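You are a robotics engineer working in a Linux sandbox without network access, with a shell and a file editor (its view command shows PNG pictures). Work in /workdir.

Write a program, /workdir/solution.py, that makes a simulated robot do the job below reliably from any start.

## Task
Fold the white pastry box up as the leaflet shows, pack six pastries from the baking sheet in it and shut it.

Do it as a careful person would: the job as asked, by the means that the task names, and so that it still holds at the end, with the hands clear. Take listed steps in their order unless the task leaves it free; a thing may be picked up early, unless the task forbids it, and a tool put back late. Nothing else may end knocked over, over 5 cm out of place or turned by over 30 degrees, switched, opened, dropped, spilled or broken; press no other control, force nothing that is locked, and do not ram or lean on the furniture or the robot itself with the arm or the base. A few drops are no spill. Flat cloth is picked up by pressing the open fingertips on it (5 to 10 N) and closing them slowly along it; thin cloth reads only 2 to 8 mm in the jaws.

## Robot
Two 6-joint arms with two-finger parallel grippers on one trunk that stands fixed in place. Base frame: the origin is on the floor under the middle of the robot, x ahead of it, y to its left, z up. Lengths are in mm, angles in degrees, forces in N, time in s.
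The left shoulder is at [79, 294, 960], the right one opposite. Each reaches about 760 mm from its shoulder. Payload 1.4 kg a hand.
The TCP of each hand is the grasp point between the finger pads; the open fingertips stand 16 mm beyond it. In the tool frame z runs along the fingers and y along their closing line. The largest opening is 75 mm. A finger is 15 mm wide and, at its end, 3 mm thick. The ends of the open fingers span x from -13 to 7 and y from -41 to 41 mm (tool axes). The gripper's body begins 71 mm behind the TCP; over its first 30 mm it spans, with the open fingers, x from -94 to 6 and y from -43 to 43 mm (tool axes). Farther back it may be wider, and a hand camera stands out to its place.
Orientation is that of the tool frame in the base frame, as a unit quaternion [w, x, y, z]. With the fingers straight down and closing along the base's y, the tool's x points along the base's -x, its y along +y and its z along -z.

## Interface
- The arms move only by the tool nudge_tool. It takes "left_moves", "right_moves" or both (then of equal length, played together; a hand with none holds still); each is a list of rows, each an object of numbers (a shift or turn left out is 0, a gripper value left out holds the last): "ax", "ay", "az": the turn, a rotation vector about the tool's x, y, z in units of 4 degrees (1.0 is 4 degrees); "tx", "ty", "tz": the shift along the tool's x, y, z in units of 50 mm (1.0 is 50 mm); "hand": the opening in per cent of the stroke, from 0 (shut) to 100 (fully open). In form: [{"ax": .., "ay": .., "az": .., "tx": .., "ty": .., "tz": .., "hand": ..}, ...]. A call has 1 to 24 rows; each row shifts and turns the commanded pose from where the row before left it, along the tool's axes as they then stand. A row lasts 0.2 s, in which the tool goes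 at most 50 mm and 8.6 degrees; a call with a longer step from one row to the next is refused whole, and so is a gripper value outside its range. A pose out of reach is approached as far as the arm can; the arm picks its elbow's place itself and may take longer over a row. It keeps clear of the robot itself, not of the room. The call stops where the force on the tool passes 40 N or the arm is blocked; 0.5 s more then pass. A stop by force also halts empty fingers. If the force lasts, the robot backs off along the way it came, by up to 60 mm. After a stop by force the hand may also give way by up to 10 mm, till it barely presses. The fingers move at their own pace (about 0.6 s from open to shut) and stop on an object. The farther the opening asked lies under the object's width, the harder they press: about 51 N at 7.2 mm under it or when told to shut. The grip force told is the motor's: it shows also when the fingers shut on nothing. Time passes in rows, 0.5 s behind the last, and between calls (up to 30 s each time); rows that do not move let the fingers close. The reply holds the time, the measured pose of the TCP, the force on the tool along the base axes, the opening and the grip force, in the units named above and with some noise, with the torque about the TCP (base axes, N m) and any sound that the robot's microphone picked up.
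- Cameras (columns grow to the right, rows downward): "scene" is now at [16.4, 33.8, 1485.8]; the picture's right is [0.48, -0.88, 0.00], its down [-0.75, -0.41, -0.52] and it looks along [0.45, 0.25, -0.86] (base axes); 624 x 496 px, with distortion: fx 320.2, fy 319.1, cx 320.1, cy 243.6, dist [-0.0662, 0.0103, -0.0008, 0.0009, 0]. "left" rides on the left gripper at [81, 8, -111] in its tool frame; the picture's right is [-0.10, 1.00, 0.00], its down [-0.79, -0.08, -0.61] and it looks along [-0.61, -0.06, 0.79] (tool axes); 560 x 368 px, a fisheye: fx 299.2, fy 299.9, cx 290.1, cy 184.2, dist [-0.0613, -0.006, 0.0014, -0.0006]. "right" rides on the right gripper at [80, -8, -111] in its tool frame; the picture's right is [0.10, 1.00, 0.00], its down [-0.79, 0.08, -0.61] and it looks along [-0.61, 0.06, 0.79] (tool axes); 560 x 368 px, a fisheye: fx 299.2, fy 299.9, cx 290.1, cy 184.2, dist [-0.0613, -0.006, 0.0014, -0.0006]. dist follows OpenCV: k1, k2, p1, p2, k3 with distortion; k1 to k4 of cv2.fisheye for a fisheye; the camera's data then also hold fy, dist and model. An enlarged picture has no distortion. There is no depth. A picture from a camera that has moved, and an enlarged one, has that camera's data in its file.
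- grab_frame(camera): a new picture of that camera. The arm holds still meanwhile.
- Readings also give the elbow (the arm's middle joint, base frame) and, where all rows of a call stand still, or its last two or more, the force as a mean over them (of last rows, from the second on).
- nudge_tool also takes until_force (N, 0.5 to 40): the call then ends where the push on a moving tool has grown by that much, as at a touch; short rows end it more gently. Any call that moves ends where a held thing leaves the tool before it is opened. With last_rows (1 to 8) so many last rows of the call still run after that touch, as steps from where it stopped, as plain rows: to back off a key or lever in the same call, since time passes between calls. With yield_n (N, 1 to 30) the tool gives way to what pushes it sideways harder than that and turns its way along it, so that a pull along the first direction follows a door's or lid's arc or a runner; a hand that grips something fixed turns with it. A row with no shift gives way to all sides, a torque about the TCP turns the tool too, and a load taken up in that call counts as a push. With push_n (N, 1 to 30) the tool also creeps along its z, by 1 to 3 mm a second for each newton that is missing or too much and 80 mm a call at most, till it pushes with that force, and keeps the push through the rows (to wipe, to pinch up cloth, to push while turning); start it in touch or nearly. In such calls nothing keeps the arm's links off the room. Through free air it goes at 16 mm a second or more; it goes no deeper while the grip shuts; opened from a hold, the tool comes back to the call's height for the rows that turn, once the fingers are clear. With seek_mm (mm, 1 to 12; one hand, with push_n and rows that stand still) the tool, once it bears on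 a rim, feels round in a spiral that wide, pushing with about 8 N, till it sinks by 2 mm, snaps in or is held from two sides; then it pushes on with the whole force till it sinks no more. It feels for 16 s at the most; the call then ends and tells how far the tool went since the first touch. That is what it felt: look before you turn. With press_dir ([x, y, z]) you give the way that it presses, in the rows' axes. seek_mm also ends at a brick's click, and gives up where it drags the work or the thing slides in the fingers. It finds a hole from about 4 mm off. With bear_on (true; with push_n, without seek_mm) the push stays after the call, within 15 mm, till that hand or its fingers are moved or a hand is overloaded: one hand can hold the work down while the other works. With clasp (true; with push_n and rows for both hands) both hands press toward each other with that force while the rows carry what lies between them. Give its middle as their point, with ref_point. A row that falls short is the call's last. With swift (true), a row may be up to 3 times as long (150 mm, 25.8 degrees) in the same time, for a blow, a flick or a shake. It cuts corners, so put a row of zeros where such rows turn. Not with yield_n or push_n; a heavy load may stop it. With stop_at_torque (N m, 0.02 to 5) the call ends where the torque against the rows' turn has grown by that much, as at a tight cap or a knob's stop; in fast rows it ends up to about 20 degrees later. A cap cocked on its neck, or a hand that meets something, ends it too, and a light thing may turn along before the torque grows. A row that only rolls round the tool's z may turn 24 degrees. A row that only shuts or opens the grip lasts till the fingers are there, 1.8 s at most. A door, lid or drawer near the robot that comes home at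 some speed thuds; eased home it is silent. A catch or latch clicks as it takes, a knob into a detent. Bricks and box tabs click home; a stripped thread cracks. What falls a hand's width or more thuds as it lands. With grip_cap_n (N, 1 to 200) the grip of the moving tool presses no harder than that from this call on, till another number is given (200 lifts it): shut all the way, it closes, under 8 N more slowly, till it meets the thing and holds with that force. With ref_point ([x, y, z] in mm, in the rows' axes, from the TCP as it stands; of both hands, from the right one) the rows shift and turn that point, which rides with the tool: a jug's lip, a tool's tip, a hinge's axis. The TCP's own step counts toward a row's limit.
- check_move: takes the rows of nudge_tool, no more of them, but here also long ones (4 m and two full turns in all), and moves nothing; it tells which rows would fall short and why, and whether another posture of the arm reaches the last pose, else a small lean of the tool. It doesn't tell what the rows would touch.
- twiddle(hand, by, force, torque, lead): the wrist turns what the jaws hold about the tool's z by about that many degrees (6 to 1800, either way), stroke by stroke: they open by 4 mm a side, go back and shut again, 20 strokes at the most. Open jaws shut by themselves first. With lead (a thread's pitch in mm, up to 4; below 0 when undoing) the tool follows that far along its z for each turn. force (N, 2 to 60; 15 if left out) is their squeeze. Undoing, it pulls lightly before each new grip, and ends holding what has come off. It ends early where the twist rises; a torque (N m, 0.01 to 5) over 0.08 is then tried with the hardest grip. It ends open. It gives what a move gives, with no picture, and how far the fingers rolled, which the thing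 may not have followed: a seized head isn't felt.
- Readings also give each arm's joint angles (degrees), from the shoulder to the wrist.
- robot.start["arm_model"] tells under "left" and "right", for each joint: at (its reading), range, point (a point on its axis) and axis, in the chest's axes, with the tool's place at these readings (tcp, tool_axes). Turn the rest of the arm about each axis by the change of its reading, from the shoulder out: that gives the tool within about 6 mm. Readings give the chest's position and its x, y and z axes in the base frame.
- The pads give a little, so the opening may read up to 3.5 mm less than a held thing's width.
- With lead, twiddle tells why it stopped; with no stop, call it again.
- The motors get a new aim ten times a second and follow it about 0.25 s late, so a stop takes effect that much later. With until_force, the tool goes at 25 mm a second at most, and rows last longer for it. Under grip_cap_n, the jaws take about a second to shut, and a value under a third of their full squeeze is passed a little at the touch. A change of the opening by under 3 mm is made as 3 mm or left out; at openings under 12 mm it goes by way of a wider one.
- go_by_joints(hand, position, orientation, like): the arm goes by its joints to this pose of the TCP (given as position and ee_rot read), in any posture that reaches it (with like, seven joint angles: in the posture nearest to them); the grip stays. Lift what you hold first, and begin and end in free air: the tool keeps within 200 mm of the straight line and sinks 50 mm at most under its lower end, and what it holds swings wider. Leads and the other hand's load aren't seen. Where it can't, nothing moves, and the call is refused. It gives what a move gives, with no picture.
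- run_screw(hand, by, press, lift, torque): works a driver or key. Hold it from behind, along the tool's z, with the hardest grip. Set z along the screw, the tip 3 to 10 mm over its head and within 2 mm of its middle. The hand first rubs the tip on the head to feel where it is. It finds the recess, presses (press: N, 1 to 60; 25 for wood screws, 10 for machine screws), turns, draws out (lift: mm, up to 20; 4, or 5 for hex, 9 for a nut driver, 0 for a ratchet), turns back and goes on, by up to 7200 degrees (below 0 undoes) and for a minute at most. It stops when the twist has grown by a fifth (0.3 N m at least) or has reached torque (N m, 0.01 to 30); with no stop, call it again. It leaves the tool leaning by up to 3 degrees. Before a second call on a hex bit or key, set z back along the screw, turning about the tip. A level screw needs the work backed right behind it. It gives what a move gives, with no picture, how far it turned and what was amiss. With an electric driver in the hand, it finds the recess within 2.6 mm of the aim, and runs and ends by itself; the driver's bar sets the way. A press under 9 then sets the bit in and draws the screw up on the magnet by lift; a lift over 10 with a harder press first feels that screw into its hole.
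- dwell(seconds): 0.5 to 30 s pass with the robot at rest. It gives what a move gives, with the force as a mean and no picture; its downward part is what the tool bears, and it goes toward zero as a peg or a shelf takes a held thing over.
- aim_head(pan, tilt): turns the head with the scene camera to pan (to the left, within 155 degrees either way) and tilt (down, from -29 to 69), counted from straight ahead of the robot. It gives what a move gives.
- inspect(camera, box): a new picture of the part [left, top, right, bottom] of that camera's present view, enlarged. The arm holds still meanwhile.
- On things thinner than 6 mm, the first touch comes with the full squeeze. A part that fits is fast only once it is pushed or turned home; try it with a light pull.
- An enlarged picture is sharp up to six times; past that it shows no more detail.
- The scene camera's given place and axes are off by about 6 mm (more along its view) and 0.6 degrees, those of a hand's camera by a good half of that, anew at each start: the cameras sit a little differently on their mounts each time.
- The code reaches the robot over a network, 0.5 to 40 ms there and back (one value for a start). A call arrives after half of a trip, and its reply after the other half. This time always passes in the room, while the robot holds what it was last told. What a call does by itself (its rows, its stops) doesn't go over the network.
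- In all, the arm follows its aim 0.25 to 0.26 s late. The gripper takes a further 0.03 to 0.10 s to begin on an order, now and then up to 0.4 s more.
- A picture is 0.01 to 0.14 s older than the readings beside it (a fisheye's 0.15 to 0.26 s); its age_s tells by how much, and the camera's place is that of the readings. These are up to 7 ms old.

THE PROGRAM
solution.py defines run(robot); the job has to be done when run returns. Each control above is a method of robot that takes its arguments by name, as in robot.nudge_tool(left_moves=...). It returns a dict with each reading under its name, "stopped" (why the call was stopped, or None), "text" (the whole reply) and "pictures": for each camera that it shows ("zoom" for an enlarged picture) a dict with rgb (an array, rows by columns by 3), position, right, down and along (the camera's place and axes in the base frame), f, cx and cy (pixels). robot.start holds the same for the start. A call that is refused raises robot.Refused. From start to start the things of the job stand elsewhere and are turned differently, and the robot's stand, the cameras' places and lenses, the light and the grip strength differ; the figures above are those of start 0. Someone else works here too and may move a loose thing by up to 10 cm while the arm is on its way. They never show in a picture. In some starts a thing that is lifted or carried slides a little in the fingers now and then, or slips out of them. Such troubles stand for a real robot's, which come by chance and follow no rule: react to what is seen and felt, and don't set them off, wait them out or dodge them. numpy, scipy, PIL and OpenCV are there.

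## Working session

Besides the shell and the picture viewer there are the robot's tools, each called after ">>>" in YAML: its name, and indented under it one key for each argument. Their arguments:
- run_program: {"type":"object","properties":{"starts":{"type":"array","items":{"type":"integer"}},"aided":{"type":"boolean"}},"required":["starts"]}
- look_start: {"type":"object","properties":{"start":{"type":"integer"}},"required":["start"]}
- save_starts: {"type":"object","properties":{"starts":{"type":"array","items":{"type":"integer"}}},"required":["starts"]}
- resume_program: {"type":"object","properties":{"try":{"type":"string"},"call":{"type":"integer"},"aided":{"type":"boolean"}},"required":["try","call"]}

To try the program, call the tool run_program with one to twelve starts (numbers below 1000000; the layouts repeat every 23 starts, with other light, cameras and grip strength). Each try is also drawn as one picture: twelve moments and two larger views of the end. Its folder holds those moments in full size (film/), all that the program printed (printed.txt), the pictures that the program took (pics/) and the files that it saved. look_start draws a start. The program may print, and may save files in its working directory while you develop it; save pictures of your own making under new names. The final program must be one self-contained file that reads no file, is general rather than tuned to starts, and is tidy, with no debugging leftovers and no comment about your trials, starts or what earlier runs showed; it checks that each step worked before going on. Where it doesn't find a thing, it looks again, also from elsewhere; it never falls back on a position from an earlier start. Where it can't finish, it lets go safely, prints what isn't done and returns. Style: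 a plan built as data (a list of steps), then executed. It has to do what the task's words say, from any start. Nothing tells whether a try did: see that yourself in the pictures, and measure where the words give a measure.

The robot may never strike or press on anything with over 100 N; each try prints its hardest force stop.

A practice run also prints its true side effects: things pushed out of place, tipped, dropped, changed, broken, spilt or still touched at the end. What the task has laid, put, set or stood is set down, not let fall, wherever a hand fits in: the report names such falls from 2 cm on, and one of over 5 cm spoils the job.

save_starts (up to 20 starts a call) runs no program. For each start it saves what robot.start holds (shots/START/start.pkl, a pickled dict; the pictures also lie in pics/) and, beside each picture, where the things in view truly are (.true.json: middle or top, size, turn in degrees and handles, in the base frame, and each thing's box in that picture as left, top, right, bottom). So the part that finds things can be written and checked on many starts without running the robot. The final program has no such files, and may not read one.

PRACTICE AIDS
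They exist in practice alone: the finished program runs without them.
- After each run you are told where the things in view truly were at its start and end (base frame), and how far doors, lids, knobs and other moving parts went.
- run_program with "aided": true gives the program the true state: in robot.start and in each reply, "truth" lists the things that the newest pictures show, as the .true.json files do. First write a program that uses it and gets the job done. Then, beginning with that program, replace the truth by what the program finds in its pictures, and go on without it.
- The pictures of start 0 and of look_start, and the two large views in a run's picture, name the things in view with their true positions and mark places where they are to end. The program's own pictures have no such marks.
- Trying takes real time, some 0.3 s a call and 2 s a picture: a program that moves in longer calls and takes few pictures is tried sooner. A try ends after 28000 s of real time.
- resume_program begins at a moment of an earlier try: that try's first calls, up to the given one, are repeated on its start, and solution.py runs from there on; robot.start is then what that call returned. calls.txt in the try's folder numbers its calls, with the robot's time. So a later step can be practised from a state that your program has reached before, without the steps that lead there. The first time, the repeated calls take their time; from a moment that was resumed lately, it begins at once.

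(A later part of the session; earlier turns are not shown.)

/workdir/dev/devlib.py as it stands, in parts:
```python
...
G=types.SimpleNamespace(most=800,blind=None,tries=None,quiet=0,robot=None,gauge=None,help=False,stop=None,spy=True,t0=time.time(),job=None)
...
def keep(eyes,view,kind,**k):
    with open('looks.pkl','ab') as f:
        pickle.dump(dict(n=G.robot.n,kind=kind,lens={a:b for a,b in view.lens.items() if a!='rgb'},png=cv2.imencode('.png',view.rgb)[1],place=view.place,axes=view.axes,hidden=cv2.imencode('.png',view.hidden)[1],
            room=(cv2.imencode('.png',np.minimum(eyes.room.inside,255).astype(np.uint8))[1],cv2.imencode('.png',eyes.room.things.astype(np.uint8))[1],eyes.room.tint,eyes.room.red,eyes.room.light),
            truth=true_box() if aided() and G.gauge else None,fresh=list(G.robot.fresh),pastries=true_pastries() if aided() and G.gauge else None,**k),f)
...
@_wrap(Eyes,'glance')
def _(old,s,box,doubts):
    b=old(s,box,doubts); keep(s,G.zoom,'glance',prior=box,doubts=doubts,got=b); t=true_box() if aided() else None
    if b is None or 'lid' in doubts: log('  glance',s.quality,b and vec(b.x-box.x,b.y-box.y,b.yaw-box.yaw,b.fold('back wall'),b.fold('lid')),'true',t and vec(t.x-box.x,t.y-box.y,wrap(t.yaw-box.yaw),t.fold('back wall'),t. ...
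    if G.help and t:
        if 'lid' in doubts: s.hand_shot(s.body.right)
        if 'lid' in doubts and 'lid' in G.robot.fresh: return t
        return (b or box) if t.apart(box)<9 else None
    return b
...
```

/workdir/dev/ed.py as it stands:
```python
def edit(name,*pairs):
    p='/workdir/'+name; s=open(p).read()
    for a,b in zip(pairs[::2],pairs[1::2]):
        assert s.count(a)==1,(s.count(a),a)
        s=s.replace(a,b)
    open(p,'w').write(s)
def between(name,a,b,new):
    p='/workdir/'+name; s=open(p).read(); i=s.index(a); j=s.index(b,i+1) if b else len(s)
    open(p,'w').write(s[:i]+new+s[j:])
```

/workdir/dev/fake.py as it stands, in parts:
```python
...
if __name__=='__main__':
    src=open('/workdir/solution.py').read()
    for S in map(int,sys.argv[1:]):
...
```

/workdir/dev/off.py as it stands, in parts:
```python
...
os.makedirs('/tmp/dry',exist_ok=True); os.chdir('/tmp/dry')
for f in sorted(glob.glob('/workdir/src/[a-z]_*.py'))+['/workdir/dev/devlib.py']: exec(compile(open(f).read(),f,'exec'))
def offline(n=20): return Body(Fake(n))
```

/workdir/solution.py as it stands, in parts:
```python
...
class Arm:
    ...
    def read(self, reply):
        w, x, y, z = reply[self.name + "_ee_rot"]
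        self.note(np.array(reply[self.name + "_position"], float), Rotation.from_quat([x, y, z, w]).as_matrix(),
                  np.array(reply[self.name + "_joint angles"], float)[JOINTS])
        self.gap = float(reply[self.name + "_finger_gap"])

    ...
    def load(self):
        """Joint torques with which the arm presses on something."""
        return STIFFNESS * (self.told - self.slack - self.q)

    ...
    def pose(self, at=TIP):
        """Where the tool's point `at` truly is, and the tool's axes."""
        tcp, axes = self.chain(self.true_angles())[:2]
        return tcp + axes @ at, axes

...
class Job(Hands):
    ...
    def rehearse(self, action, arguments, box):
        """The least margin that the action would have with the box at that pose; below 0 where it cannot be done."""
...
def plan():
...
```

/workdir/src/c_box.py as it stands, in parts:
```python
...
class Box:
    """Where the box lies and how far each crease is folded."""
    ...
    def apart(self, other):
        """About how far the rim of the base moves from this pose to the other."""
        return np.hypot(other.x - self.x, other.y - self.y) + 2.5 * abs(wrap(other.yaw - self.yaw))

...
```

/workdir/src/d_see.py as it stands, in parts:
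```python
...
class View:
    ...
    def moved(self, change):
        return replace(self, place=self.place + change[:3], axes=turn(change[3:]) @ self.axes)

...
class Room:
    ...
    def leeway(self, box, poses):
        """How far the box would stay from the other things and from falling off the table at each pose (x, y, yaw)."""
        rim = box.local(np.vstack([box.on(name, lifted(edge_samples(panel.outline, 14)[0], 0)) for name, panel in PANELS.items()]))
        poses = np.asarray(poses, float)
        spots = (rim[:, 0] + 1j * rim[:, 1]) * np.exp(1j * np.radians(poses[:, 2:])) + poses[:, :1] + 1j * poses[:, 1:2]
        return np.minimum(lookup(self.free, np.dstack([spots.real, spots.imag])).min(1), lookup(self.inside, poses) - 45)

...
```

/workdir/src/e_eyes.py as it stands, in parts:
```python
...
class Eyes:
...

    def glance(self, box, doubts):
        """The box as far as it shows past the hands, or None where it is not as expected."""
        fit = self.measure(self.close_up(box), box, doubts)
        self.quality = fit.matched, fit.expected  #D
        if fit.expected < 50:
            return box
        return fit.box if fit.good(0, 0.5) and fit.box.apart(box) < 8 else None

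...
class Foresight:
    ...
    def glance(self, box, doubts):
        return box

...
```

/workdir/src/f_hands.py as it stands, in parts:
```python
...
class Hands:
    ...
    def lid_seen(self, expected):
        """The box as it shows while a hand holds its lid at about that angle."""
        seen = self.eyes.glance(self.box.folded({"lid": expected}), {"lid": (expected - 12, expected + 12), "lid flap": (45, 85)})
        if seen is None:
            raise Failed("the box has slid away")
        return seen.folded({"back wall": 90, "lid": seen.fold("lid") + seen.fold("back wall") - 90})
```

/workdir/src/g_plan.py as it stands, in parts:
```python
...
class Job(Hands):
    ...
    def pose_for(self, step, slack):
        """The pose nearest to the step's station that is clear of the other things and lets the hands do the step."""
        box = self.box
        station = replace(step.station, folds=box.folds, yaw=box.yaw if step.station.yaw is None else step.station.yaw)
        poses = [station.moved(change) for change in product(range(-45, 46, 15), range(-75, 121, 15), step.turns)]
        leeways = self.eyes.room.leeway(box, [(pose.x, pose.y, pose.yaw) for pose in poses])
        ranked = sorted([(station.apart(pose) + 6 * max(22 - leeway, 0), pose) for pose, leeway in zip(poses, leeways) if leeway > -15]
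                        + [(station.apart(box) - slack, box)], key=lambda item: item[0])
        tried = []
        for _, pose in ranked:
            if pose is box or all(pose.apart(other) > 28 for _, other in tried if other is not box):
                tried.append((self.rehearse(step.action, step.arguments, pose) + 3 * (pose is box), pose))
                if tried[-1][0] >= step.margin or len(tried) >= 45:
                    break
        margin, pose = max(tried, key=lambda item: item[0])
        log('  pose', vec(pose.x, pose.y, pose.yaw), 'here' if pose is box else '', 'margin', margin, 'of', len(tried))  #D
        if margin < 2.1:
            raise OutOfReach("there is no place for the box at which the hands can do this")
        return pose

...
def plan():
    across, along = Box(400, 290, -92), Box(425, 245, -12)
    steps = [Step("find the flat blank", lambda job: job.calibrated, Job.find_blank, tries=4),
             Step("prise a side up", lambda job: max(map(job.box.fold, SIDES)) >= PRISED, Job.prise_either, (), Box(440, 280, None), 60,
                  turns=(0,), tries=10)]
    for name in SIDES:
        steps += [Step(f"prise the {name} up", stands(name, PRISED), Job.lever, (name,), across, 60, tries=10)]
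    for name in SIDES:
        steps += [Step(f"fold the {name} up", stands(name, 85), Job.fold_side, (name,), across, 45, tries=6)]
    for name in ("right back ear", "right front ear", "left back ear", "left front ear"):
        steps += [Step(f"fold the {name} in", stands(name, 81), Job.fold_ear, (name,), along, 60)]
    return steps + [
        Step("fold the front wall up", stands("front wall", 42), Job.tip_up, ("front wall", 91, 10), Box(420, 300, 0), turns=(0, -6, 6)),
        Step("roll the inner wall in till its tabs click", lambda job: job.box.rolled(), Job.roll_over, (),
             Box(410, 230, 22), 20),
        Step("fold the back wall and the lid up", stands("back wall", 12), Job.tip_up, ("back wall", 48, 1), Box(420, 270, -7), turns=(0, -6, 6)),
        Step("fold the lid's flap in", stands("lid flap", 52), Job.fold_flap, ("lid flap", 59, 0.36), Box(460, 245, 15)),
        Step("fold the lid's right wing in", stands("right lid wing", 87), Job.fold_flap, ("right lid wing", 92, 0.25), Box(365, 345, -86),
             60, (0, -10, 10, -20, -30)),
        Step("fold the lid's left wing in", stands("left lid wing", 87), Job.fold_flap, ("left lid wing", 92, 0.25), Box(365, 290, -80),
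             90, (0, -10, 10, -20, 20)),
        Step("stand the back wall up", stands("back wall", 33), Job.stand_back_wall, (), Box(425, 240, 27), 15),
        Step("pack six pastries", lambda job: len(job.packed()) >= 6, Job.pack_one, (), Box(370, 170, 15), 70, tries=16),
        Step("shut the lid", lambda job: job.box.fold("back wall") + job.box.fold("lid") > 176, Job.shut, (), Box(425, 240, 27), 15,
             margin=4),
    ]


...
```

```bash
cd /workdir; W=200 dev/lg 081_28 17 17; sed -n '198,206p;640,656p' runs/081_start28/calls.txt | cut -c1-220; ls runs/081_start28 runs/081_start28/pics | head -30
```

```text
== 17 pack six pastries (call 583)
 pose [427.1 237.5 26.3] here margin 13.7 of 1
 pastry left lean 15.0 4.7 [369.5 43.9 753.5] [58. 36. 12.3]
 hand sees [-3. -3.] ('true', array([ 0.3, -1.3, -0.5]))
 at [366.5 40.9 755.1] [ 0.7 -0. -0.9] [-0.5 -0. 0.9]
 grip 37.0 3.4
 set 37.0 [ 0.6 -0.3 -0.7] [-0.2 -0.2 1.1]
[603 1117s] q340/374 [427.1 237.4 26.3] | err [0.9 0.1 0.2] 
 pose [427.1 237.4 26.3] here margin 15.0 of 1
 pastry left lean 15.0 4.7 [442. 13.2 753.5] [-0. 36. 12.3]
 hand sees [ 1. -2.] ('true', array([-2.4, 0.1, -0.5]))
 at [443. 11.2 755.1] [ 3.8 -2.4 1. ] [-3.4 2.3 -0.9]
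 grip 36.3 3.7
 set 36.3 [-1.2 1.5 -1.4] [-0.5 -0.2 1.7]
[622 1147s] q340/374 [427.1 237.5 26.3] | err [0.9 0.2 0.2] 
 pose [427.1 237.5 26.3] here margin 12.7 of 1
 pastry left lean 15.0 4.7 [338.5 -27.8 753.5] [-58. 36. 12.3]
 hand sees [-1. -4.] ('true', array([-1. , 0.7, -0.5]))
 at [337.5 -31.8 755.1] [ 1.2 -1.1 0.2] [-1.3 1.1 -0.2]
 grip 36.3 3.9
 set 36.3 [-0.2 0.3 -1.1] [-0.5 0.4 2. ]
[641 1176s] q328/374 [427.1 237.5 26.3] | err [0.8 0.2 0.2] 
 pose [427.1 237.5 26.3] here margin 15.0 of 1
 pastry left lean 15.0 4.7 [409.7 -56.1 753.5] [ 58. -24. 12.3]
 hand sees [-2. -4.] ('true', array([-0.4, -2.4, -0.5]))
 at [407.7 -60.1 755.1] [ 3.2 -1. 0.6] [-2.9 0.8 -0.5]
 grip 14.1 0.1
FAILED pack six pastries the fingers missed the pastry
[654 1201s] q329/374 [427.1 237.5 26.3] | err [0.9 0.2 0. ] 
 pose [427.1 237.5 26.3] here margin 15.0 of 1
 pastry left lean 15.0 4.7 [387.6 23.7 753.5] [ 58. -24. 12.3]
 hand sees [-3. -3.] ('true', array([-0.2, -2.7, -0.5]))
 at [384.6 20.7 755.1] [ 2.7 -0.1 0.7] [-2.3 0.1 -0.4]
 grip 36.6 4.1
 set 36.6 [-1.5 -1.1 -1.5] [-0.1 0.1 0.9]
[672 1230s] q326/374 [427. 237.5 26.3] | err [0.8 0.2 0.2] 
 pose [427. 237.5 26.3] here margin 15.0 of 1
 pastry left lean 15.0 4.7 [306.7 -96.9 753.5] [ 0. -24. 12.3]
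 hand sees [-4. -6.] ('true', array([-0.4, -2.1, -0.5]))
 at [ 302.7 -102.9 755.1] [ 0.9 -1.1 1. ] [-0.8 0.9 -0.9]
 grip 37.4 3.4
 set 37.4 [ 1.8 -0.5 0.6] [-0.1 -0. 1.1]
[692 1262s] q326/374 [427.1 237.4 26.3] | err [0.8 0.1 0.2] 
 pose [427.1 237.4 26.3] here margin 15.0 of 1
 pastry right lean 32.0 5.3 [ 378.1 -130.1 753.5] [-58. -24. 12.3]
 hand sees [-4. -4.] ('true', array([-0. , -0.1, -0.5]))
 at [ 374.1 -134.1 756.3] [1.1 1.3 0.9] [-0.9 -1.1 -0.8]
 grip 36.6 3.4
 set 36.6 [ 0.8 -0.8 -2.3] [-0.2 -0.2 0.4]
[711 1294s] q328/376 [427.1 237.5 26.3] | err [0.8 0.2 0.2] 
198 352.8 s nudge_tool
199 354.1 s nudge_tool
200 354.1 s inspect
201 355.1 s nudge_tool
202 355.9 s nudge_tool
203 358.1 s nudge_tool
204 359.4 s nudge_tool
205 360.7 s nudge_tool
206 362.2 s nudge_tool
640 1175.8 s grab_frame
641 1175.9 s inspect
642 1185.1 s nudge_tool
643 1185.1 s inspect
644 1186.2 s nudge_tool
645 1186.2 s grab_frame
646 1187.1 s nudge_tool
647 1188.3 s nudge_tool
648 1191.8 s nudge_tool
649 1193.1 s nudge_tool
650 1194.4 s nudge_tool
651 1196.0 s nudge_tool
652 1201.1 s nudge_tool
653 1201.2 s grab_frame
654 1201.2 s inspect
655 1210.3 s nudge_tool
656 1210.3 s inspect
runs/081_start28:
calls.txt
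ck_0.pkl
ck_1.pkl
ck_10.pkl
ck_11.pkl
ck_12.pkl
ck_13.pkl
ck_14.pkl
ck_15.pkl
ck_16.pkl
ck_17.pkl
ck_18.pkl
ck_2.pkl
ck_3.pkl
ck_4.pkl
ck_5.pkl
ck_6.pkl
ck_7.pkl
ck_8.pkl
ck_9.pkl
ck_99.pkl
film
film.png
log.txt
looks.pkl
pics
printed.txt
solution.py
```

View /workdir/runs/081_start28/film.png

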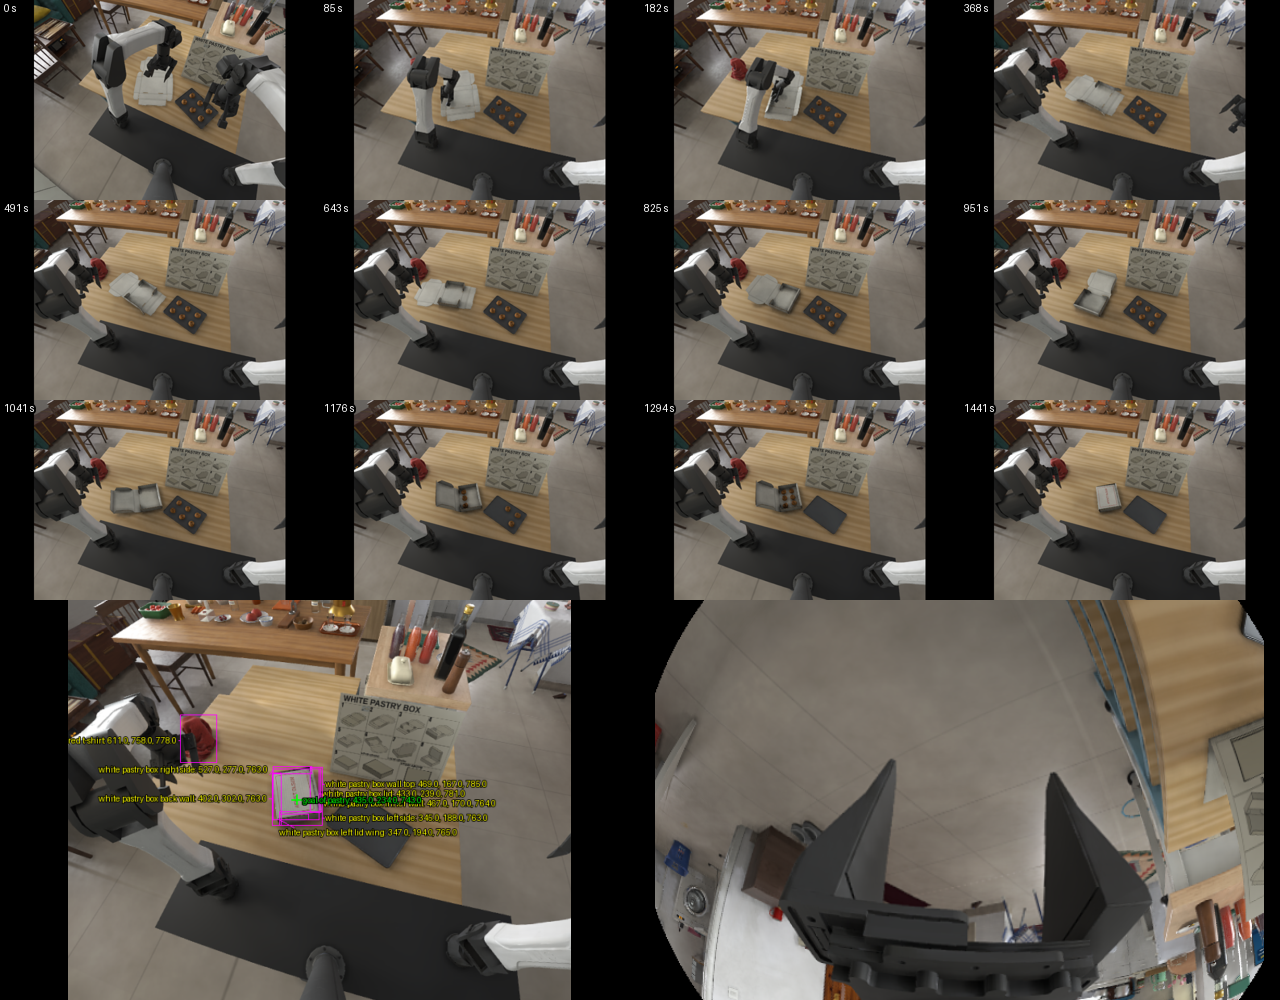

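```bash
cd /workdir; ls dev; cat > /tmp/m10.py <<'E'
import sys,os
os.makedirs('/tmp/dry_m',exist_ok=True); os.chdir('/tmp/dry_m')
exec(open('/workdir/solution.py').read())
run_,n=sys.argv[1],int(sys.argv[2])
job,gauge,_,_=pickle.load(open(f'/workdir/runs/{run_}/ck_{n}.pkl','rb'))
step=plan()[n]; box=job.box
print(box.x,box.y,box.yaw,[a.offset for a in job.body.arms])
room=job.eyes.room
for yaw in step.turns:
  print('yaw',yaw)
  for x in range(-45,46,15):
    row=[]
    for y in range(-75,121,15):
        p=replace(step.station,folds=box.folds).moved((x,y,yaw))
        lee=room.leeway(box,[(p.x,p.y,p.yaw)])[0]
        row.append('  .  ' if lee<-15 else f'{job.rehearse(step.action,step.arguments,p):5.1f}')
    print(step.station.x+x,' '.join(row))
img=np.dstack([np.clip(room.things,0,255),np.clip(room.inside,0,255),0*room.inside]).astype(np.uint8)
cv2.imwrite('/tmp/room.png',cv2.resize(img[::-1,::-1],None,fx=2,fy=2,interpolation=0))
E
time OMP_NUM_THREADS=1 python3 /tmp/m10.py 081_start28 10; sed -n 150,215p src/d_see.py
```

```text
calfit.pkl
devlib.py
e1.py
e2.py
e3.py
ed.py
f1.py
f10.py
f11.py
f12.py
f13.py
f14.py
f2.py
f3.py
f4.py
f5.py
f6.py
f7.py
f8.py
f9.py
fake.py
levstat.py
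lg
lib0.py
mk
mkr
mont.py
off.py
sp.py
sum
um.py
v1.py
v10.py
v11.py
v12.py
v13.py
v14.py
v15.py
v16.py
v17.py
v18.py
v19.py
v2.py
v20.py
v21.py
v22.py
v23.py
v24.py
v25.py
v26.py
v27.py
v28.py
v29.py
v3.py
v30.py
v31.py
v32.py
v33.py
v34.py
v35.py
v36.py
v4.py
v5.py
v6.py
v7.py
v8.py
v9.py
vis0.py
x1.py
x2.py
x3.py
x4.py
x5.py
x6.py
x7.py
xc.py
xr.py
438.47343939493015 306.83506605213637 -19.65498222641935 [array([-0.9, -1. ,  0.8,  2.3,  2.2,  0.5]), array([ 1. , -0.3, -0.2,  0.3, -0.4,  3.4])]
yaw 0
375   .     .     .    -1.0  -1.0   5.7  -1.0  -1.0  -1.0  -1.0  -1.0  -1.0  -1.0  -1.0
390   .     .     .    -1.0  -1.0  -1.0  -1.0  -1.0  -1.0  -1.0  -1.0  -1.0  -1.0  -1.0
405   .     .     .    -1.0  -1.0  -1.0  -1.0  -1.0  -1.0  -1.0  -1.0  -1.0  -1.0  -1.0
420   .     .     .    -1.0  -1.0  -1.0  -1.0  -1.0  -1.0  -1.0  -1.0  -1.0  -1.0  -1.0
435   .     .     .    -1.0  -1.0  -1.0  -1.0  -1.0  -1.0  -1.0  -1.0  -1.0  -1.0   .  
450   .     .     .    -1.0  -1.0  -1.0  -1.0  -1.0  -1.0  -1.0  -1.0  -1.0  -1.0   .  
465   .     .    -1.0  -1.0  -1.0  -1.0  -1.0  -1.0  -1.0  -1.0  -1.0  -1.0  -1.0   .  
yaw -6
375   .     .     .     9.7   5.2  -1.0  -1.0  -1.0  -1.0  -1.0  -1.0  -1.0  -1.0  -1.0
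390   .     .    -1.0   5.8   6.2  -1.0  -1.0  -1.0  -1.0  -1.0  -1.0  -1.0  -1.0  -1.0
405   .     .    -1.0  -1.0  -1.0  -1.0  -1.0  -1.0  -1.0  -1.0  -1.0  -1.0  -1.0  -1.0
420   .     .     .    -1.0  -1.0  -1.0  -1.0  -1.0  -1.0  -1.0  -1.0  -1.0  -1.0   .  
435   .     .     .    -1.0  -1.0  -1.0  -1.0  -1.0  -1.0  -1.0  -1.0  -1.0  -1.0   .  
450   .     .    -1.0  -1.0  -1.0  -1.0  -1.0  -1.0  -1.0  -1.0  -1.0  -1.0  -1.0   .  
465   .     .    -1.0  -1.0  -1.0  -1.0  -1.0  -1.0  -1.0  -1.0  -1.0  -1.0  -1.0   .  
yaw 6
375   .     .     .    -1.0  -1.0  -1.0  -1.0  -1.0  -1.0  -1.0  -1.0  -1.0  -1.0  -1.0
390   .     .     .    -1.0  -1.0  -1.0  -1.0  -1.0  -1.0  -1.0  -1.0  -1.0  -1.0  -1.0
405   .     .     .    -1.0  -1.0  -1.0  -1.0  -1.0   6.1  -1.0  -1.0  -1.0  -1.0  -1.0
420   .     .     .    -1.0  -1.0  -1.0  -1.0  -1.0  -1.0   4.1   4.8  -1.0  -1.0  -1.0
435   .     .     .    -1.0  -1.0  -1.0  -1.0  -1.0  -1.0   5.6   6.3  -1.0  -1.0  -1.0
450   .     .     .    -1.0  -1.0  -1.0  -1.0  -1.0  -1.0   7.0  -1.0   4.7  -1.0  -1.0
465   .     .    -1.0  -1.0  -1.0  -1.0  -1.0  -1.0  -1.0   8.3   5.3   6.0  -1.0  -1.0
    def chart(self):
        self.free = distance_to(self.things > 0) - distance_to(self.things == 0)
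        self.height = TABLE + np.max([height * (distance_to(self.things >= height) < spare)
                                      for height, spare in ((LOW, 10), (SOFT, 22), (TALL, 22))], axis=0)

    def update(self, view, box):
        """Note the things that the picture shows beside the box."""
        (tint, red, light), seen = from_above(view)
        seen &= distance_to(silhouette(view, box)) > 9
        cloth = opened(seen & (red > self.red + 0.15), 8)
        other = seen & (self.inside > 14) & (np.abs(tint - self.tint) > 0.2) & (distance_to(cloth) > 12)
        things = SOFT * cloth
        for patch in patches(opened(~opened(~other, 6), 8)):
            if self.inside[patch].max() > 45:
                bright = (patch & (light > self.light)).sum() * CELL ** 2 > 6000
                things[patch] = TALL if bright else LOW
        self.things = np.where(seen, things, self.things)
        self.chart()

    def bare(self, points):
        """Which points of the table's plane are bare wood."""
        return (lookup(self.inside, points) > 5) & (lookup(self.free, points) > 5) & (points[..., 0] > UNDER_PLATE)

    def spare(self, points):
        """How far the points are above the things on the table."""
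        return (points[:, 2] - lookup(self.height, points)).min()

    def leeway(self, box, poses):
        """How far the box would stay from the other things and from falling off the table at each pose (x, y, yaw)."""
        rim = box.local(np.vstack([box.on(name, lifted(edge_samples(panel.outline, 14)[0], 0)) for name, panel in PANELS.items()]))
        poses = np.asarray(poses, float)
        spots = (rim[:, 0] + 1j * rim[:, 1]) * np.exp(1j * np.radians(poses[:, 2:])) + poses[:, :1] + 1j * poses[:, 1:2]
        return np.minimum(lookup(self.free, np.dstack([spots.real, spots.imag])).min(1), lookup(self.inside, poses) - 45)

    def route(self, box, goal):
        """Poses in short steps that lead the box to the goal, by a detour where that keeps it off the other things."""
        def leg(first, last):
            count = 1 + int(first.apart(last) / 30)
            return [first.toward(last, share) for share in np.arange(1, count + 1) / count]

        def cost(poses):
            leeway = self.leeway(box, [(pose.x, pose.y, pose.yaw) for pose in poses])
            return sum(a.apart(b) for a, b in zip([box] + poses, poses)) + 12 * np.maximum(16 - leeway, 0).sum()

        half = box.toward(goal, 0.5).yaw
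        detours = [replace(box, x=x, y=y, yaw=yaw) for x, y, yaw in
                   product((370, 420, 470), range(150, 451, 60), (box.yaw, half, goal.yaw, half + 180))]
        return min([leg(box, goal)] + [leg(box, via) + leg(via, goal) for via in detours], key=cost)

    def search(self, view, box, turns, radius):
        """The poses within that radius of the box at which its silhouette fits the picture best."""
        (tint, _, light), seen = from_above(view)
        telling = seen & (self.inside > 0) & (self.things < TALL) & (tint > self.tint - 0.15)
        card = np.where((tint > self.tint + 0.2) & (light > self.light - 0.45), 1, -1) * telling
        near = np.linalg.norm(GROUND[..., :2] - (box.x, box.y), axis=-1) < radius
        centre = np.array(card.shape) // 2
        found = []
        for angle in turns:
            model = Box(*GROUND[(*centre,)][:2], box.yaw + angle, box.folds)
            mask = silhouette(view.moved(vec(model.x - box.x, model.y - box.y, 0, 0, 0, 0)), model)
            ring = ~mask & (distance_to(mask) < 18)
            fit = cv2.filter2D(card.astype(np.float32), -1, mask / mask.sum() - ring / ring.sum(), borderType=cv2.BORDER_CONSTANT)
            cell = np.unravel_index(np.argmax(np.where(near, fit, -9)), fit.shape)
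            found.append((fit[cell], Box(*GROUND[cell][:2], wrap(model.yaw), box.folds)))
        poses = []
        for _, pose in sorted(found, key=lambda item: -item[0]):
real	0m9.408s
user	0m9.074s
sys	0m0.135s
```

```bash
cd /workdir; cat > /tmp/m11.py <<'E'
import sys,os
os.makedirs('/tmp/dry_m',exist_ok=True); os.chdir('/tmp/dry_m')
exec(open('/workdir/solution.py').read())
run_,n=sys.argv[1],int(sys.argv[2])
job,gauge,_,_=pickle.load(open(f'/workdir/runs/{run_}/ck_{n}.pkl','rb'))
step=plan()[n]; box=job.box
print(run_,box.x,box.y,box.yaw,[a.offset for a in job.body.arms])
for yaw in eval(sys.argv[3]):
  print('yaw',step.station.yaw+yaw,'   y',' '.join(f'{step.station.y+y:5.0f}' for y in range(-90,121,30)))
  for x in range(-80,61,20):
    row=[]
    for y in range(-90,121,30):
        p=replace(step.station,folds=box.folds).moved((x,y,yaw))
        lee=job.eyes.room.leeway(box,[(p.x,p.y,p.yaw)])[0]
        m=job.rehearse(step.action,step.arguments,p)
        row.append(('    -' if m<0 else f'{m:5.1f}')+('*' if lee<-15 else ' '))
    print('       ',step.station.x+x,''.join(row))
E
(OMP_NUM_THREADS=1 python3 /tmp/m11.py 081_start28 10 '(-18,-12,-6,0,6,12)' > /tmp/a.txt & OMP_NUM_THREADS=1 python3 /tmp/m11.py 081_start33 10 '(-18,-12,-6,0,6,12)' > /tmp/b.txt; wait); paste /tmp/a.txt /tmp/b.txt | cut -c1-200; grep -h -A2 "^== 1[02] " runs/0[678]*/log.txt | grep pose | sort | uniq -c | sort -k1nr | head -40
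```

```text
081_start28 438.47343939493015 306.83506605213637 -19.65498222641935 [array([-0.9, -1. ,  0.8,  2.3,  2.2,  0.5]), array([ 1. , -0.3, -0.2,  0.3, -0.4,  3.4])]	081_start33 408.8245558897093 306.591604
yaw -18    y   210   240   270   300   330   360   390   420	yaw -18    y   210   240   270   300   330   360   390   420
        340     -*    -*    -*    -     -     -     -     - 	        340     -*    -*    -*    -     -     -     -     - 
        360     -*    -*    -*    -     -     -     -     - 	        360     -*    -*    -*    -     -     -     -     - 
        380     -*    -*    -     -     -     -     -     - 	        380     -*    -*    -*    -     -     -     -     - 
        400     -*    -*    -     -     -     -     -     - 	        400     -*    -*    -*    -     -     -     -     - 
        420     -*    -*    -     -     -     -     -     - 	        420     -*    -*    -     -     -     -     -     - 
        440     -*    -*    -     -     -     -     -     -*	        440   7.8*    -*    -     -     -     -     -     - 
        460     -*    -     -     -     -     -     -     -*	        460     -*    -*    -     -     -     -     -     - 
        480     -*    -     -     -     -     -     -     -*	        480     -*    -*    -     -     -     -     -     - 
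yaw -12    y   210   240   270   300   330   360   390   420	yaw -12    y   210   240   270   300   330   360   390   420
        340     -*    -*    -     -     -     -     -     - 	        340     -*    -*    -*    -     -     -     -     - 
        360     -*    -*    -     -     -     -     -     - 	        360     -*    -*    -*    -     -     -     -     - 
        380   8.8*    -*    -     -     -     -     -     - 	        380   8.9*    -*    -*    -     -     -     -     - 
        400     -*  9.4*    -     -     -     -     -     - 	        400  11.3*  9.5*    -     -     -     -     -     - 
        420     -*    -*    -     -     -     -     -     - 	        420     -*  9.8*    -     -     -     -     -     - 
        440     -*    -*    -     -     -     -     -     - 	        440     -*    -*    -     -     -     -     -     - 
        460     -*    -*    -     -     -     -     -     -*	        460     -*    -*    -     -     -     -     -     - 
        480     -*    -     -     -     -     -     -     -*	        480     -*    -*    -     -     -     -     -     - 
yaw -6    y   210   240   270   300   330   360   390   420	yaw -6    y   210   240   270   300   330   360   390   420
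        340     -*    -*    -     -     -     -     -     - 	        340     -*    -*    -*    -     -     -     -     - 
        360  12.0* 12.0*  9.0     -     -     -     -     - 	        360  10.3* 12.0*  9.1     -     -     -     -     - 
        380     -* 12.0* 10.0     -     -     -     -     - 	        380   9.4* 11.5* 10.1     -     -     -     -     - 
        400     -*    -*    -     -     -     -     -     - 	        400     -* 10.6* 10.9     -     -     -     -     - 
        420     -*    -*    -     -     -     -     -     -*	        420     -*    -*    -     -     -     -     -     - 
        440     -*    -*    -     -     -     -     -     -*	        440     -*    -*    -     -     -     -     -     - 
        460     -*    -*    -     -     -     -     -     -*	        460     -*    -*    -     -     -     -     -     - 
        480     -*    -     -     -     -     -     -     -*	        480     -*    -*    -     -     -     -     -     - 
yaw 0    y   210   240   270   300   330   360   390   420	yaw 0    y   210   240   270   300   330   360   390   420
        340   7.6* 12.0* 12.0   7.4     -     -     -     - 	        340   5.4* 11.6* 12.0   7.5     -     -     -     - 
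        360     -*    -* 12.0   9.3     -     -     -     - 	        360   4.0* 10.4* 12.0   9.5     -     -     -     - 
        380     -*    -*    -   6.2     -     -     -     - 	        380     -*    -* 11.1  11.1     -     -     -     - 
        400     -*    -*    -     -     -     -     -     - 	        400     -*    -*    -     -   4.5     -     -     - 
        420     -*    -*    -     -     -     -     -     - 	        420     -*    -*    -     -     -     -     -     - 
        440     -*    -*    -     -     -     -     -     -*	        440     -*    -*    -     -     -     -     -     - 
        460     -*    -*    -     -     -     -     -     -*	        460     -*    -*    -     -     -     -     -     - 
        480     -*    -*    -     -     -     -     -     -*	        480     -*    -*    -     -     -     -     -     - 
yaw 6    y   210   240   270   300   330   360   390   420	yaw 6    y   210   240   270   300   330   360   390   420
        340     -*    -* 10.2  12.0   7.3     -     -     - 	        340     -*  6.1* 12.0  12.0   7.5     -     -     - 
        360     -*    -*    -     -   4.8     -     -     - 	        360     -*    -* 10.5  12.0  10.1     -     -     - 
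        380     -*    -*    -     -     -     -     -     - 	        380     -*    -*    -     -   7.5   4.1     -     - 
        400     -*    -*    -     -     -     -     -     - 	        400     -*    -*    -     -     -     -     -     - 
        420     -*    -*    -     -     -   4.1     -     - 	        420     -*    -*    -*    -     -   4.3     -     - 
        440     -*    -*    -     -     -   6.1     -     - 	        440     -*    -*    -*    -     -   6.3     -     - 
        460     -*    -*    -     -     -   7.9   5.5     - 	        460     -*    -*    -     -     -   8.1   5.7     - 
        480     -*    -*    -     -     -   9.5   7.2     -*	        480     -*    -*    -     -     -   9.6   7.4     - 
yaw 12    y   210   240   270   300   330   360   390   420	yaw 12    y   210   240   270   300   330   360   390   420
        340     -*    -*    -     -  12.0   7.9     -     - 	        340     -*    -*    -  12.0  12.0   8.1     -     - 
        360     -*    -*    -     -     -   6.0     -     - 	        360     -*    -*    -     -     -   6.2     -     - 
        380     -*    -*    -*    -     -   9.0   5.8     - 	        380     -*    -*    -     -     -   9.1   6.0     - 
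        400     -*    -*    -     -     -  11.6   8.4     - 	        400     -*    -*    -*    -     -  11.7   8.6     - 
        420     -*    -*    -     -     -     -  10.8   4.5 	        420     -*    -*    -*    -     -     -  10.9   4.7 
        440     -*    -*    -     -     -   9.9  11.3   6.7 	        440     -*    -*    -*    -     -     -   9.2   6.9 
        460     -*    -*    -     -     -     -  11.1   8.8 	        460     -*    -*    -     -     -     -  10.5   9.0 
        480     -*    -*    -*    -     -   3.1   9.5  10.6 	        480     -*    -*    -     -     -     -   9.5   8.5 
     15   pose [420. 270.  -7.]  margin 12.0 of 1
      3   pose [420. 300.   0.]  margin 12.0 of 1
      2   pose [390. 270.   0.]  margin 12.0 of 1
      2   pose [420. 300.   0.]  margin 10.6 of 1
      1   pose [375. 255.  -7.]  margin 8.0 of 1
      1   pose [390. 240.  -7.]  margin 9.8 of 1
      1   pose [390. 270.   0.]  margin 10.3 of 1
      1   pose [390. 300.   0.]  margin 9.4 of 3
      1   pose [390. 300.   0.]  margin 9.5 of 3
      1   pose [390. 315.   0.]  margin 7.6 of 7
      1   pose [405. 300.   0.]  margin 10.2 of 1
      1   pose [420. 300.   0.]  margin 10.0 of 1
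      1   pose [420. 300.   0.]  margin 10.5 of 1
      1   pose [420. 300.   0.]  margin 11.0 of 1
      1   pose [420. 300.   0.]  margin 11.8 of 1
      1   pose [420. 300.   0.]  margin 8.2 of 1
      1   pose [420. 300.   0.]  margin 8.3 of 1
      1   pose [420. 300.   0.]  margin 9.2 of 1
      1   pose [420. 300.   0.]  margin 9.6 of 1
      1   pose [420. 300.  -7.]  margin 12.0 of 1
      1   pose [420. 375.   6.]  margin 4.8 of 45
```

```bash
cd /workdir; cat > /tmp/e.py <<'E'
exec(open('/workdir/dev/ed.py').read())
edit('src/e_eyes.py',
'''    def glance(self, box, doubts):
        """The box as far as it shows past the hands, or None where it is not as expected."""''',
'''    def glance(self, box, doubts, within=8):
        """The box as far as it shows past the hands, or None where it is not within that distance of where it should be."""''',
"fit.box.apart(box) < 8 else None","fit.box.apart(box) < within else None",
'''    def glance(self, box, doubts):
        return box''','''    def glance(self, box, *_):
        return box''')
edit('src/f_hands.py','"lid flap": (45, 85)})','"lid flap": (45, 85)}, 14)')
edit('src/g_plan.py',
'''        ranked = sorted([(station.apart(pose) + 6 * max(22 - leeway, 0), pose) for pose, leeway in zip(poses, leeways) if leeway > -15]
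                        + [(station.apart(box) - slack, box)], key=lambda item: item[0])''',
'''        ranked = [(station.apart(pose) + 6 * max(22 - leeway, 0), pose) for pose, leeway in zip(poses, leeways)
                  if leeway > -15 and pose.apart(box) > 8]''',
"for _, pose in ranked:","for _, pose in sorted(ranked + [(station.apart(box) - slack, box)], key=lambda item: item[0]):",
"len(tried) >= 45","len(tried) >= 80",
"Box(420, 300, 0), turns=(0, -6, 6))","Box(420, 300, 0),\n             turns=(0, -6, 6, 12))")
edit('dev/devlib.py',"def _(old,s,box,doubts):\n    b=old(s,box,doubts); keep(s,G.zoom,'glance'","def _(old,s,box,doubts,*a):\n    b=old(s,box,doubts,*a); keep(s,G.zoom,'glance'")
E
python3 /tmp/e.py; dev/mk 'G.help=False; G.most=1500; G.spy=False'; cat > /tmp/m12.py <<'E'
import sys,os
os.makedirs('/tmp/dry_m',exist_ok=True); os.chdir('/tmp/dry_m')
exec(open('/workdir/solution.py').read())
log=lambda *a:G.quiet or print(*a)
for run_ in sys.argv[2:]:
  job,gauge,_,_=pickle.load(open(f'/workdir/runs/{run_}/ck_{sys.argv[1]}.pkl','rb'))
  step=plan()[int(sys.argv[1])]; t=time.time(); job.pose_for(step,step.slack); print(time.time()-t)
E
OMP_NUM_THREADS=1 python3 /tmp/m12.py 10 081_start28 081_start33 081_start31 081_start35; cat src/c_box.py
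```

```text
built
  pose [435. 360.  12.]  margin 10.656675355974286 of 37
1.252061367034912
  pose [390. 315.   0.]  margin 7.5858961308173605 of 7
0.27732372283935547
  pose [420. 300.   0.]  margin 10.528062461057061 of 1
0.08344793319702148
  pose [390. 270.   0.]  margin 12.0 of 1
0.06778645515441895

# ---------------------------------------------------------------- the blank

CARD = 2.8
ROLLED = {"front wall": 89, "wall top": 80, "inner wall": 100}      # the folds with the tabs in their slots
FRONT_EARS = ("left front ear", "right front ear")


@dataclass
class Panel:
    parent: str
    hinge: np.ndarray       # a point of the crease in the flat blank
    outward: np.ndarray     # from the crease into this panel
    outline: np.ndarray


def blank_panels():
    def mirrored(points):
        return [(-u, v) for u, v in points[::-1]]

    def add(name, parent, hinge, outward, outline):
        panels[name] = Panel(parent, vec(*hinge, CARD / 2), vec(*outward, 0), np.array(outline, float))

    def middle(name, parent, hinge, way, half):
        add(name, parent, (0, hinge), (0, way), half + mirrored(half))

    def pair(name, parent, hinge, outward, outline):
        add("right " + name, parent.format("right"), hinge, outward, outline)
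        add("left " + name, parent.format("left"), (-hinge[0], hinge[1]), (-outward[0], outward[1]), mirrored(outline))

    panels = {}
    middle("base", None, 0, 0, [(101.5, -76.7), (101.5, 76.7)])
    pair("side", "base", (101.5, 0), (1, 0), [(101.5, -73.3), (144.6, -73.3), (144.6, 73.3), (101.5, 73.3)])
    pair("front ear", "{} side", (124, -73.3), (0, -1),
         [(105.3, -73.3), (105.3, -128.5), (133.5, -128.5), (143, -109), (143, -73.3)])
    pair("back ear", "{} side", (124, 73.3), (0, 1), [(105.3, 73.3), (143, 73.3), (143, 104), (133, 123.6), (105.3, 123.6)])
    middle("front wall", "base", -76.7, -1, [(103, -119.7), (103, -76.7)])
    middle("wall top", "front wall", -119.7, -1, [(99.2, -126.6), (99.2, -119.7)])
    middle("inner wall", "wall top", -126.6, -1,
           [(38, -166.8), (40, -169.7), (71, -169.7), (73, -166.8), (96.3, -166.8), (99, -126.6)])
    middle("back wall", "base", 76.7, 1, [(101.7, 76.7), (101.7, 119.9)])
    middle("lid", "back wall", 119.9, 1, [(97.4, 119.9), (97.4, 263)])
    pair("lid wing", "lid", (97.3, 191), (1, 0),
         [(97.3, 126.3), (104, 129), (112, 135.5), (120, 144), (126.5, 153.5), (132.5, 164.5), (132.5, 243), (97.3, 256)])
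    middle("lid flap", "lid", 263, 1, [(93, 263), (81, 298)])
    return panels


PANELS = blank_panels()
SLOTS = [np.array([(u - 18.5, -72.3), (u - 18.5, -67.4), (u + 18.5, -67.4), (u + 18.5, -72.3)]) for u in (-56.4, 56.4)]


def edge_samples(outline, step):
    """Points along a polygon's sides, with their normals to the right of the way round."""
    points, normals = [], []
    for a, b in zip(outline, np.roll(outline, -1, axis=0)):
        length = np.linalg.norm(b - a)
        count = max(1, int(length / step)) if length >= 6 else 0
        for share in (np.arange(count) + 0.5) / max(count, 1):
            points.append(a + (b - a) * (1.5 + share * (length - 3)) / length)
            normals.append(vec(b[1] - a[1], a[0] - b[0]) / length)
    return np.reshape(points, (-1, 2)), np.reshape(normals, (-1, 2))


def within(outline, points):
    """Which of the points lie inside the polygon."""
    inside = np.zeros(points.shape[:-1], bool)
    x, y = points[..., 0], points[..., 1]
    for (ax, ay), (bx, by) in zip(outline, np.roll(outline, -1, axis=0)):
        if ay != by:
            inside ^= ((ay > y) != (by > y)) & (x < ax + (y - ay) * (bx - ax) / (by - ay))
    return inside


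def lifted(points, height):
    return np.column_stack([points, np.full(len(points), height)])


def blank_edges(step=5.0):
    """Samples of the blank's cuts and creases: their panel's number, place, outward normal and whether the card is cut there."""
    parts = []
    for number, outline in [*enumerate(panel.outline for panel in PANELS.values()), *((0, slot) for slot in SLOTS)]:
        points, normals = edge_samples(outline, step)
        joined = np.array([within(panel.outline, points + normals) for panel in PANELS.values()])
        cut = ~joined.any(0) | any(outline is slot for slot in SLOTS)
        once = cut | joined[:number].any(0)
        parts.append([part[once] for part in (np.full(len(points), number), lifted(points, 0.0), lifted(normals, 0.0), cut)])
    return [np.concatenate(column) for column in zip(*parts)]


def half_planes(outline, count=12):
    """The panel's convex hull as that many rows (a, b, c), with a u + b v + c <= 0 inside."""
    return np.resize(ConvexHull(outline).equations, (count, 3))


NAMES = list(PANELS)
EDGE_PANEL, EDGE_POINT, EDGE_NORMAL, EDGE_CUT = blank_edges()
BOUNDS = np.array([half_planes(panel.outline) for panel in PANELS.values()])


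def family(name):
    """The panel and all that hang on it."""
    return [name] + [member for other, panel in PANELS.items() if panel.parent == name for member in family(other)]


def apart_from(names):
    """The panels that do not move with any of these."""
    return [name for name in NAMES if not any(name in family(other) for other in names)]


def face_points(name, step=7.0):
    outline = PANELS[name].outline
    grid = np.stack(np.meshgrid(*map(np.arange, outline.min(0) + 1, outline.max(0), (step, step))), -1).reshape(-1, 2)
    return lifted(np.vstack([grid[within(outline, grid)], edge_samples(outline, step)[0]]), CARD / 2)


FACES = {name: face_points(name) for name in PANELS}


@dataclass
class Crease:
    """A crease in the base frame; a panel at 0 degrees lies `out` from it and at 90 degrees `up`."""
    origin: np.ndarray
    out: np.ndarray
    up: np.ndarray

    @property
    def axis(self):
        return cross(self.out, self.up)

    def way(self, angle):
        return np.cos(np.radians(angle)) * self.out + np.sin(np.radians(angle)) * self.up

    def point(self, angle, radius):
        return self.origin + radius * self.way(angle)

    def slid(self, along):
        return replace(self, origin=self.origin + along * self.axis)


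@dataclass
class Box:
    """Where the box lies and how far each crease is folded."""
    x: float
    y: float
    yaw: float
    folds: dict = field(default_factory=dict)

    @property
    def axes(self):
        return turn(Z * self.yaw)

    def at(self, u, v=None, w=0.0):
        """A point of the box frame in the base frame."""
        local = u if v is None else vec(u, v, w)
        return local @ self.axes.T + vec(self.x, self.y, TABLE)

    def local(self, points):
        return (points - vec(self.x, self.y, TABLE)) @ self.axes

    def holds(self, point):
        return within(PANELS["base"].outline, self.local(point))

    def toward(self, other, share):
        return replace(self, x=self.x + (other.x - self.x) * share, y=self.y + (other.y - self.y) * share,
                       yaw=self.yaw + wrap(other.yaw - self.yaw) * share)

    def moved(self, change):
        return replace(self, x=self.x + change[0], y=self.y + change[1], yaw=wrap(self.yaw + change[2]))

    def apart(self, other):
        """About how far the rim of the base moves from this pose to the other."""
        return np.hypot(other.x - self.x, other.y - self.y) + 2.5 * abs(wrap(other.yaw - self.yaw))

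    def folded(self, changes):
        return replace(self, folds={**self.folds, **changes})

    def placement(self, name):
        """The turn and shift that take a panel from the flat blank to its place in the base frame."""
        panel = PANELS[name]
        if panel.parent is None:
            return self.axes, vec(self.x, self.y, TABLE)
        axes, shift = self.placement(panel.parent)
        if not self.fold(name):
            return axes, shift
        fold = turn(cross(panel.outward, Z) * self.fold(name))
        return axes @ fold, shift + axes @ (panel.hinge - fold @ panel.hinge)

    def placements(self):
        return map(np.array, zip(*map(self.placement, PANELS)))

    def crease(self, name):
        panel = PANELS[name]
        axes, shift = self.placement(panel.parent)
        return Crease(axes @ panel.hinge + shift, axes @ panel.outward, axes @ Z)

    def fold(self, name):
        return self.folds.get(name, 0.0)

    def rolled(self):
        return sum(map(self.fold, ROLLED)) > 245

    def locked(self):
        """The folds that the rolled front wall keeps as they are."""
        return {**ROLLED, **dict.fromkeys(FRONT_EARS, 90)} if self.rolled() else {}

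    def on(self, name, points):
        """Points of a panel, given in the flat blank, in the base frame."""
        axes, shift = self.placement(name)
        return np.asarray(points, float) @ axes.T + shift

    def cloud(self, *left_out):
        """Points all over the panels that stand off the table."""
        points = np.vstack([self.on(name, FACES[name]) for name in PANELS if name not in left_out])
        return points[points[:, 2] > TABLE + 12]
```

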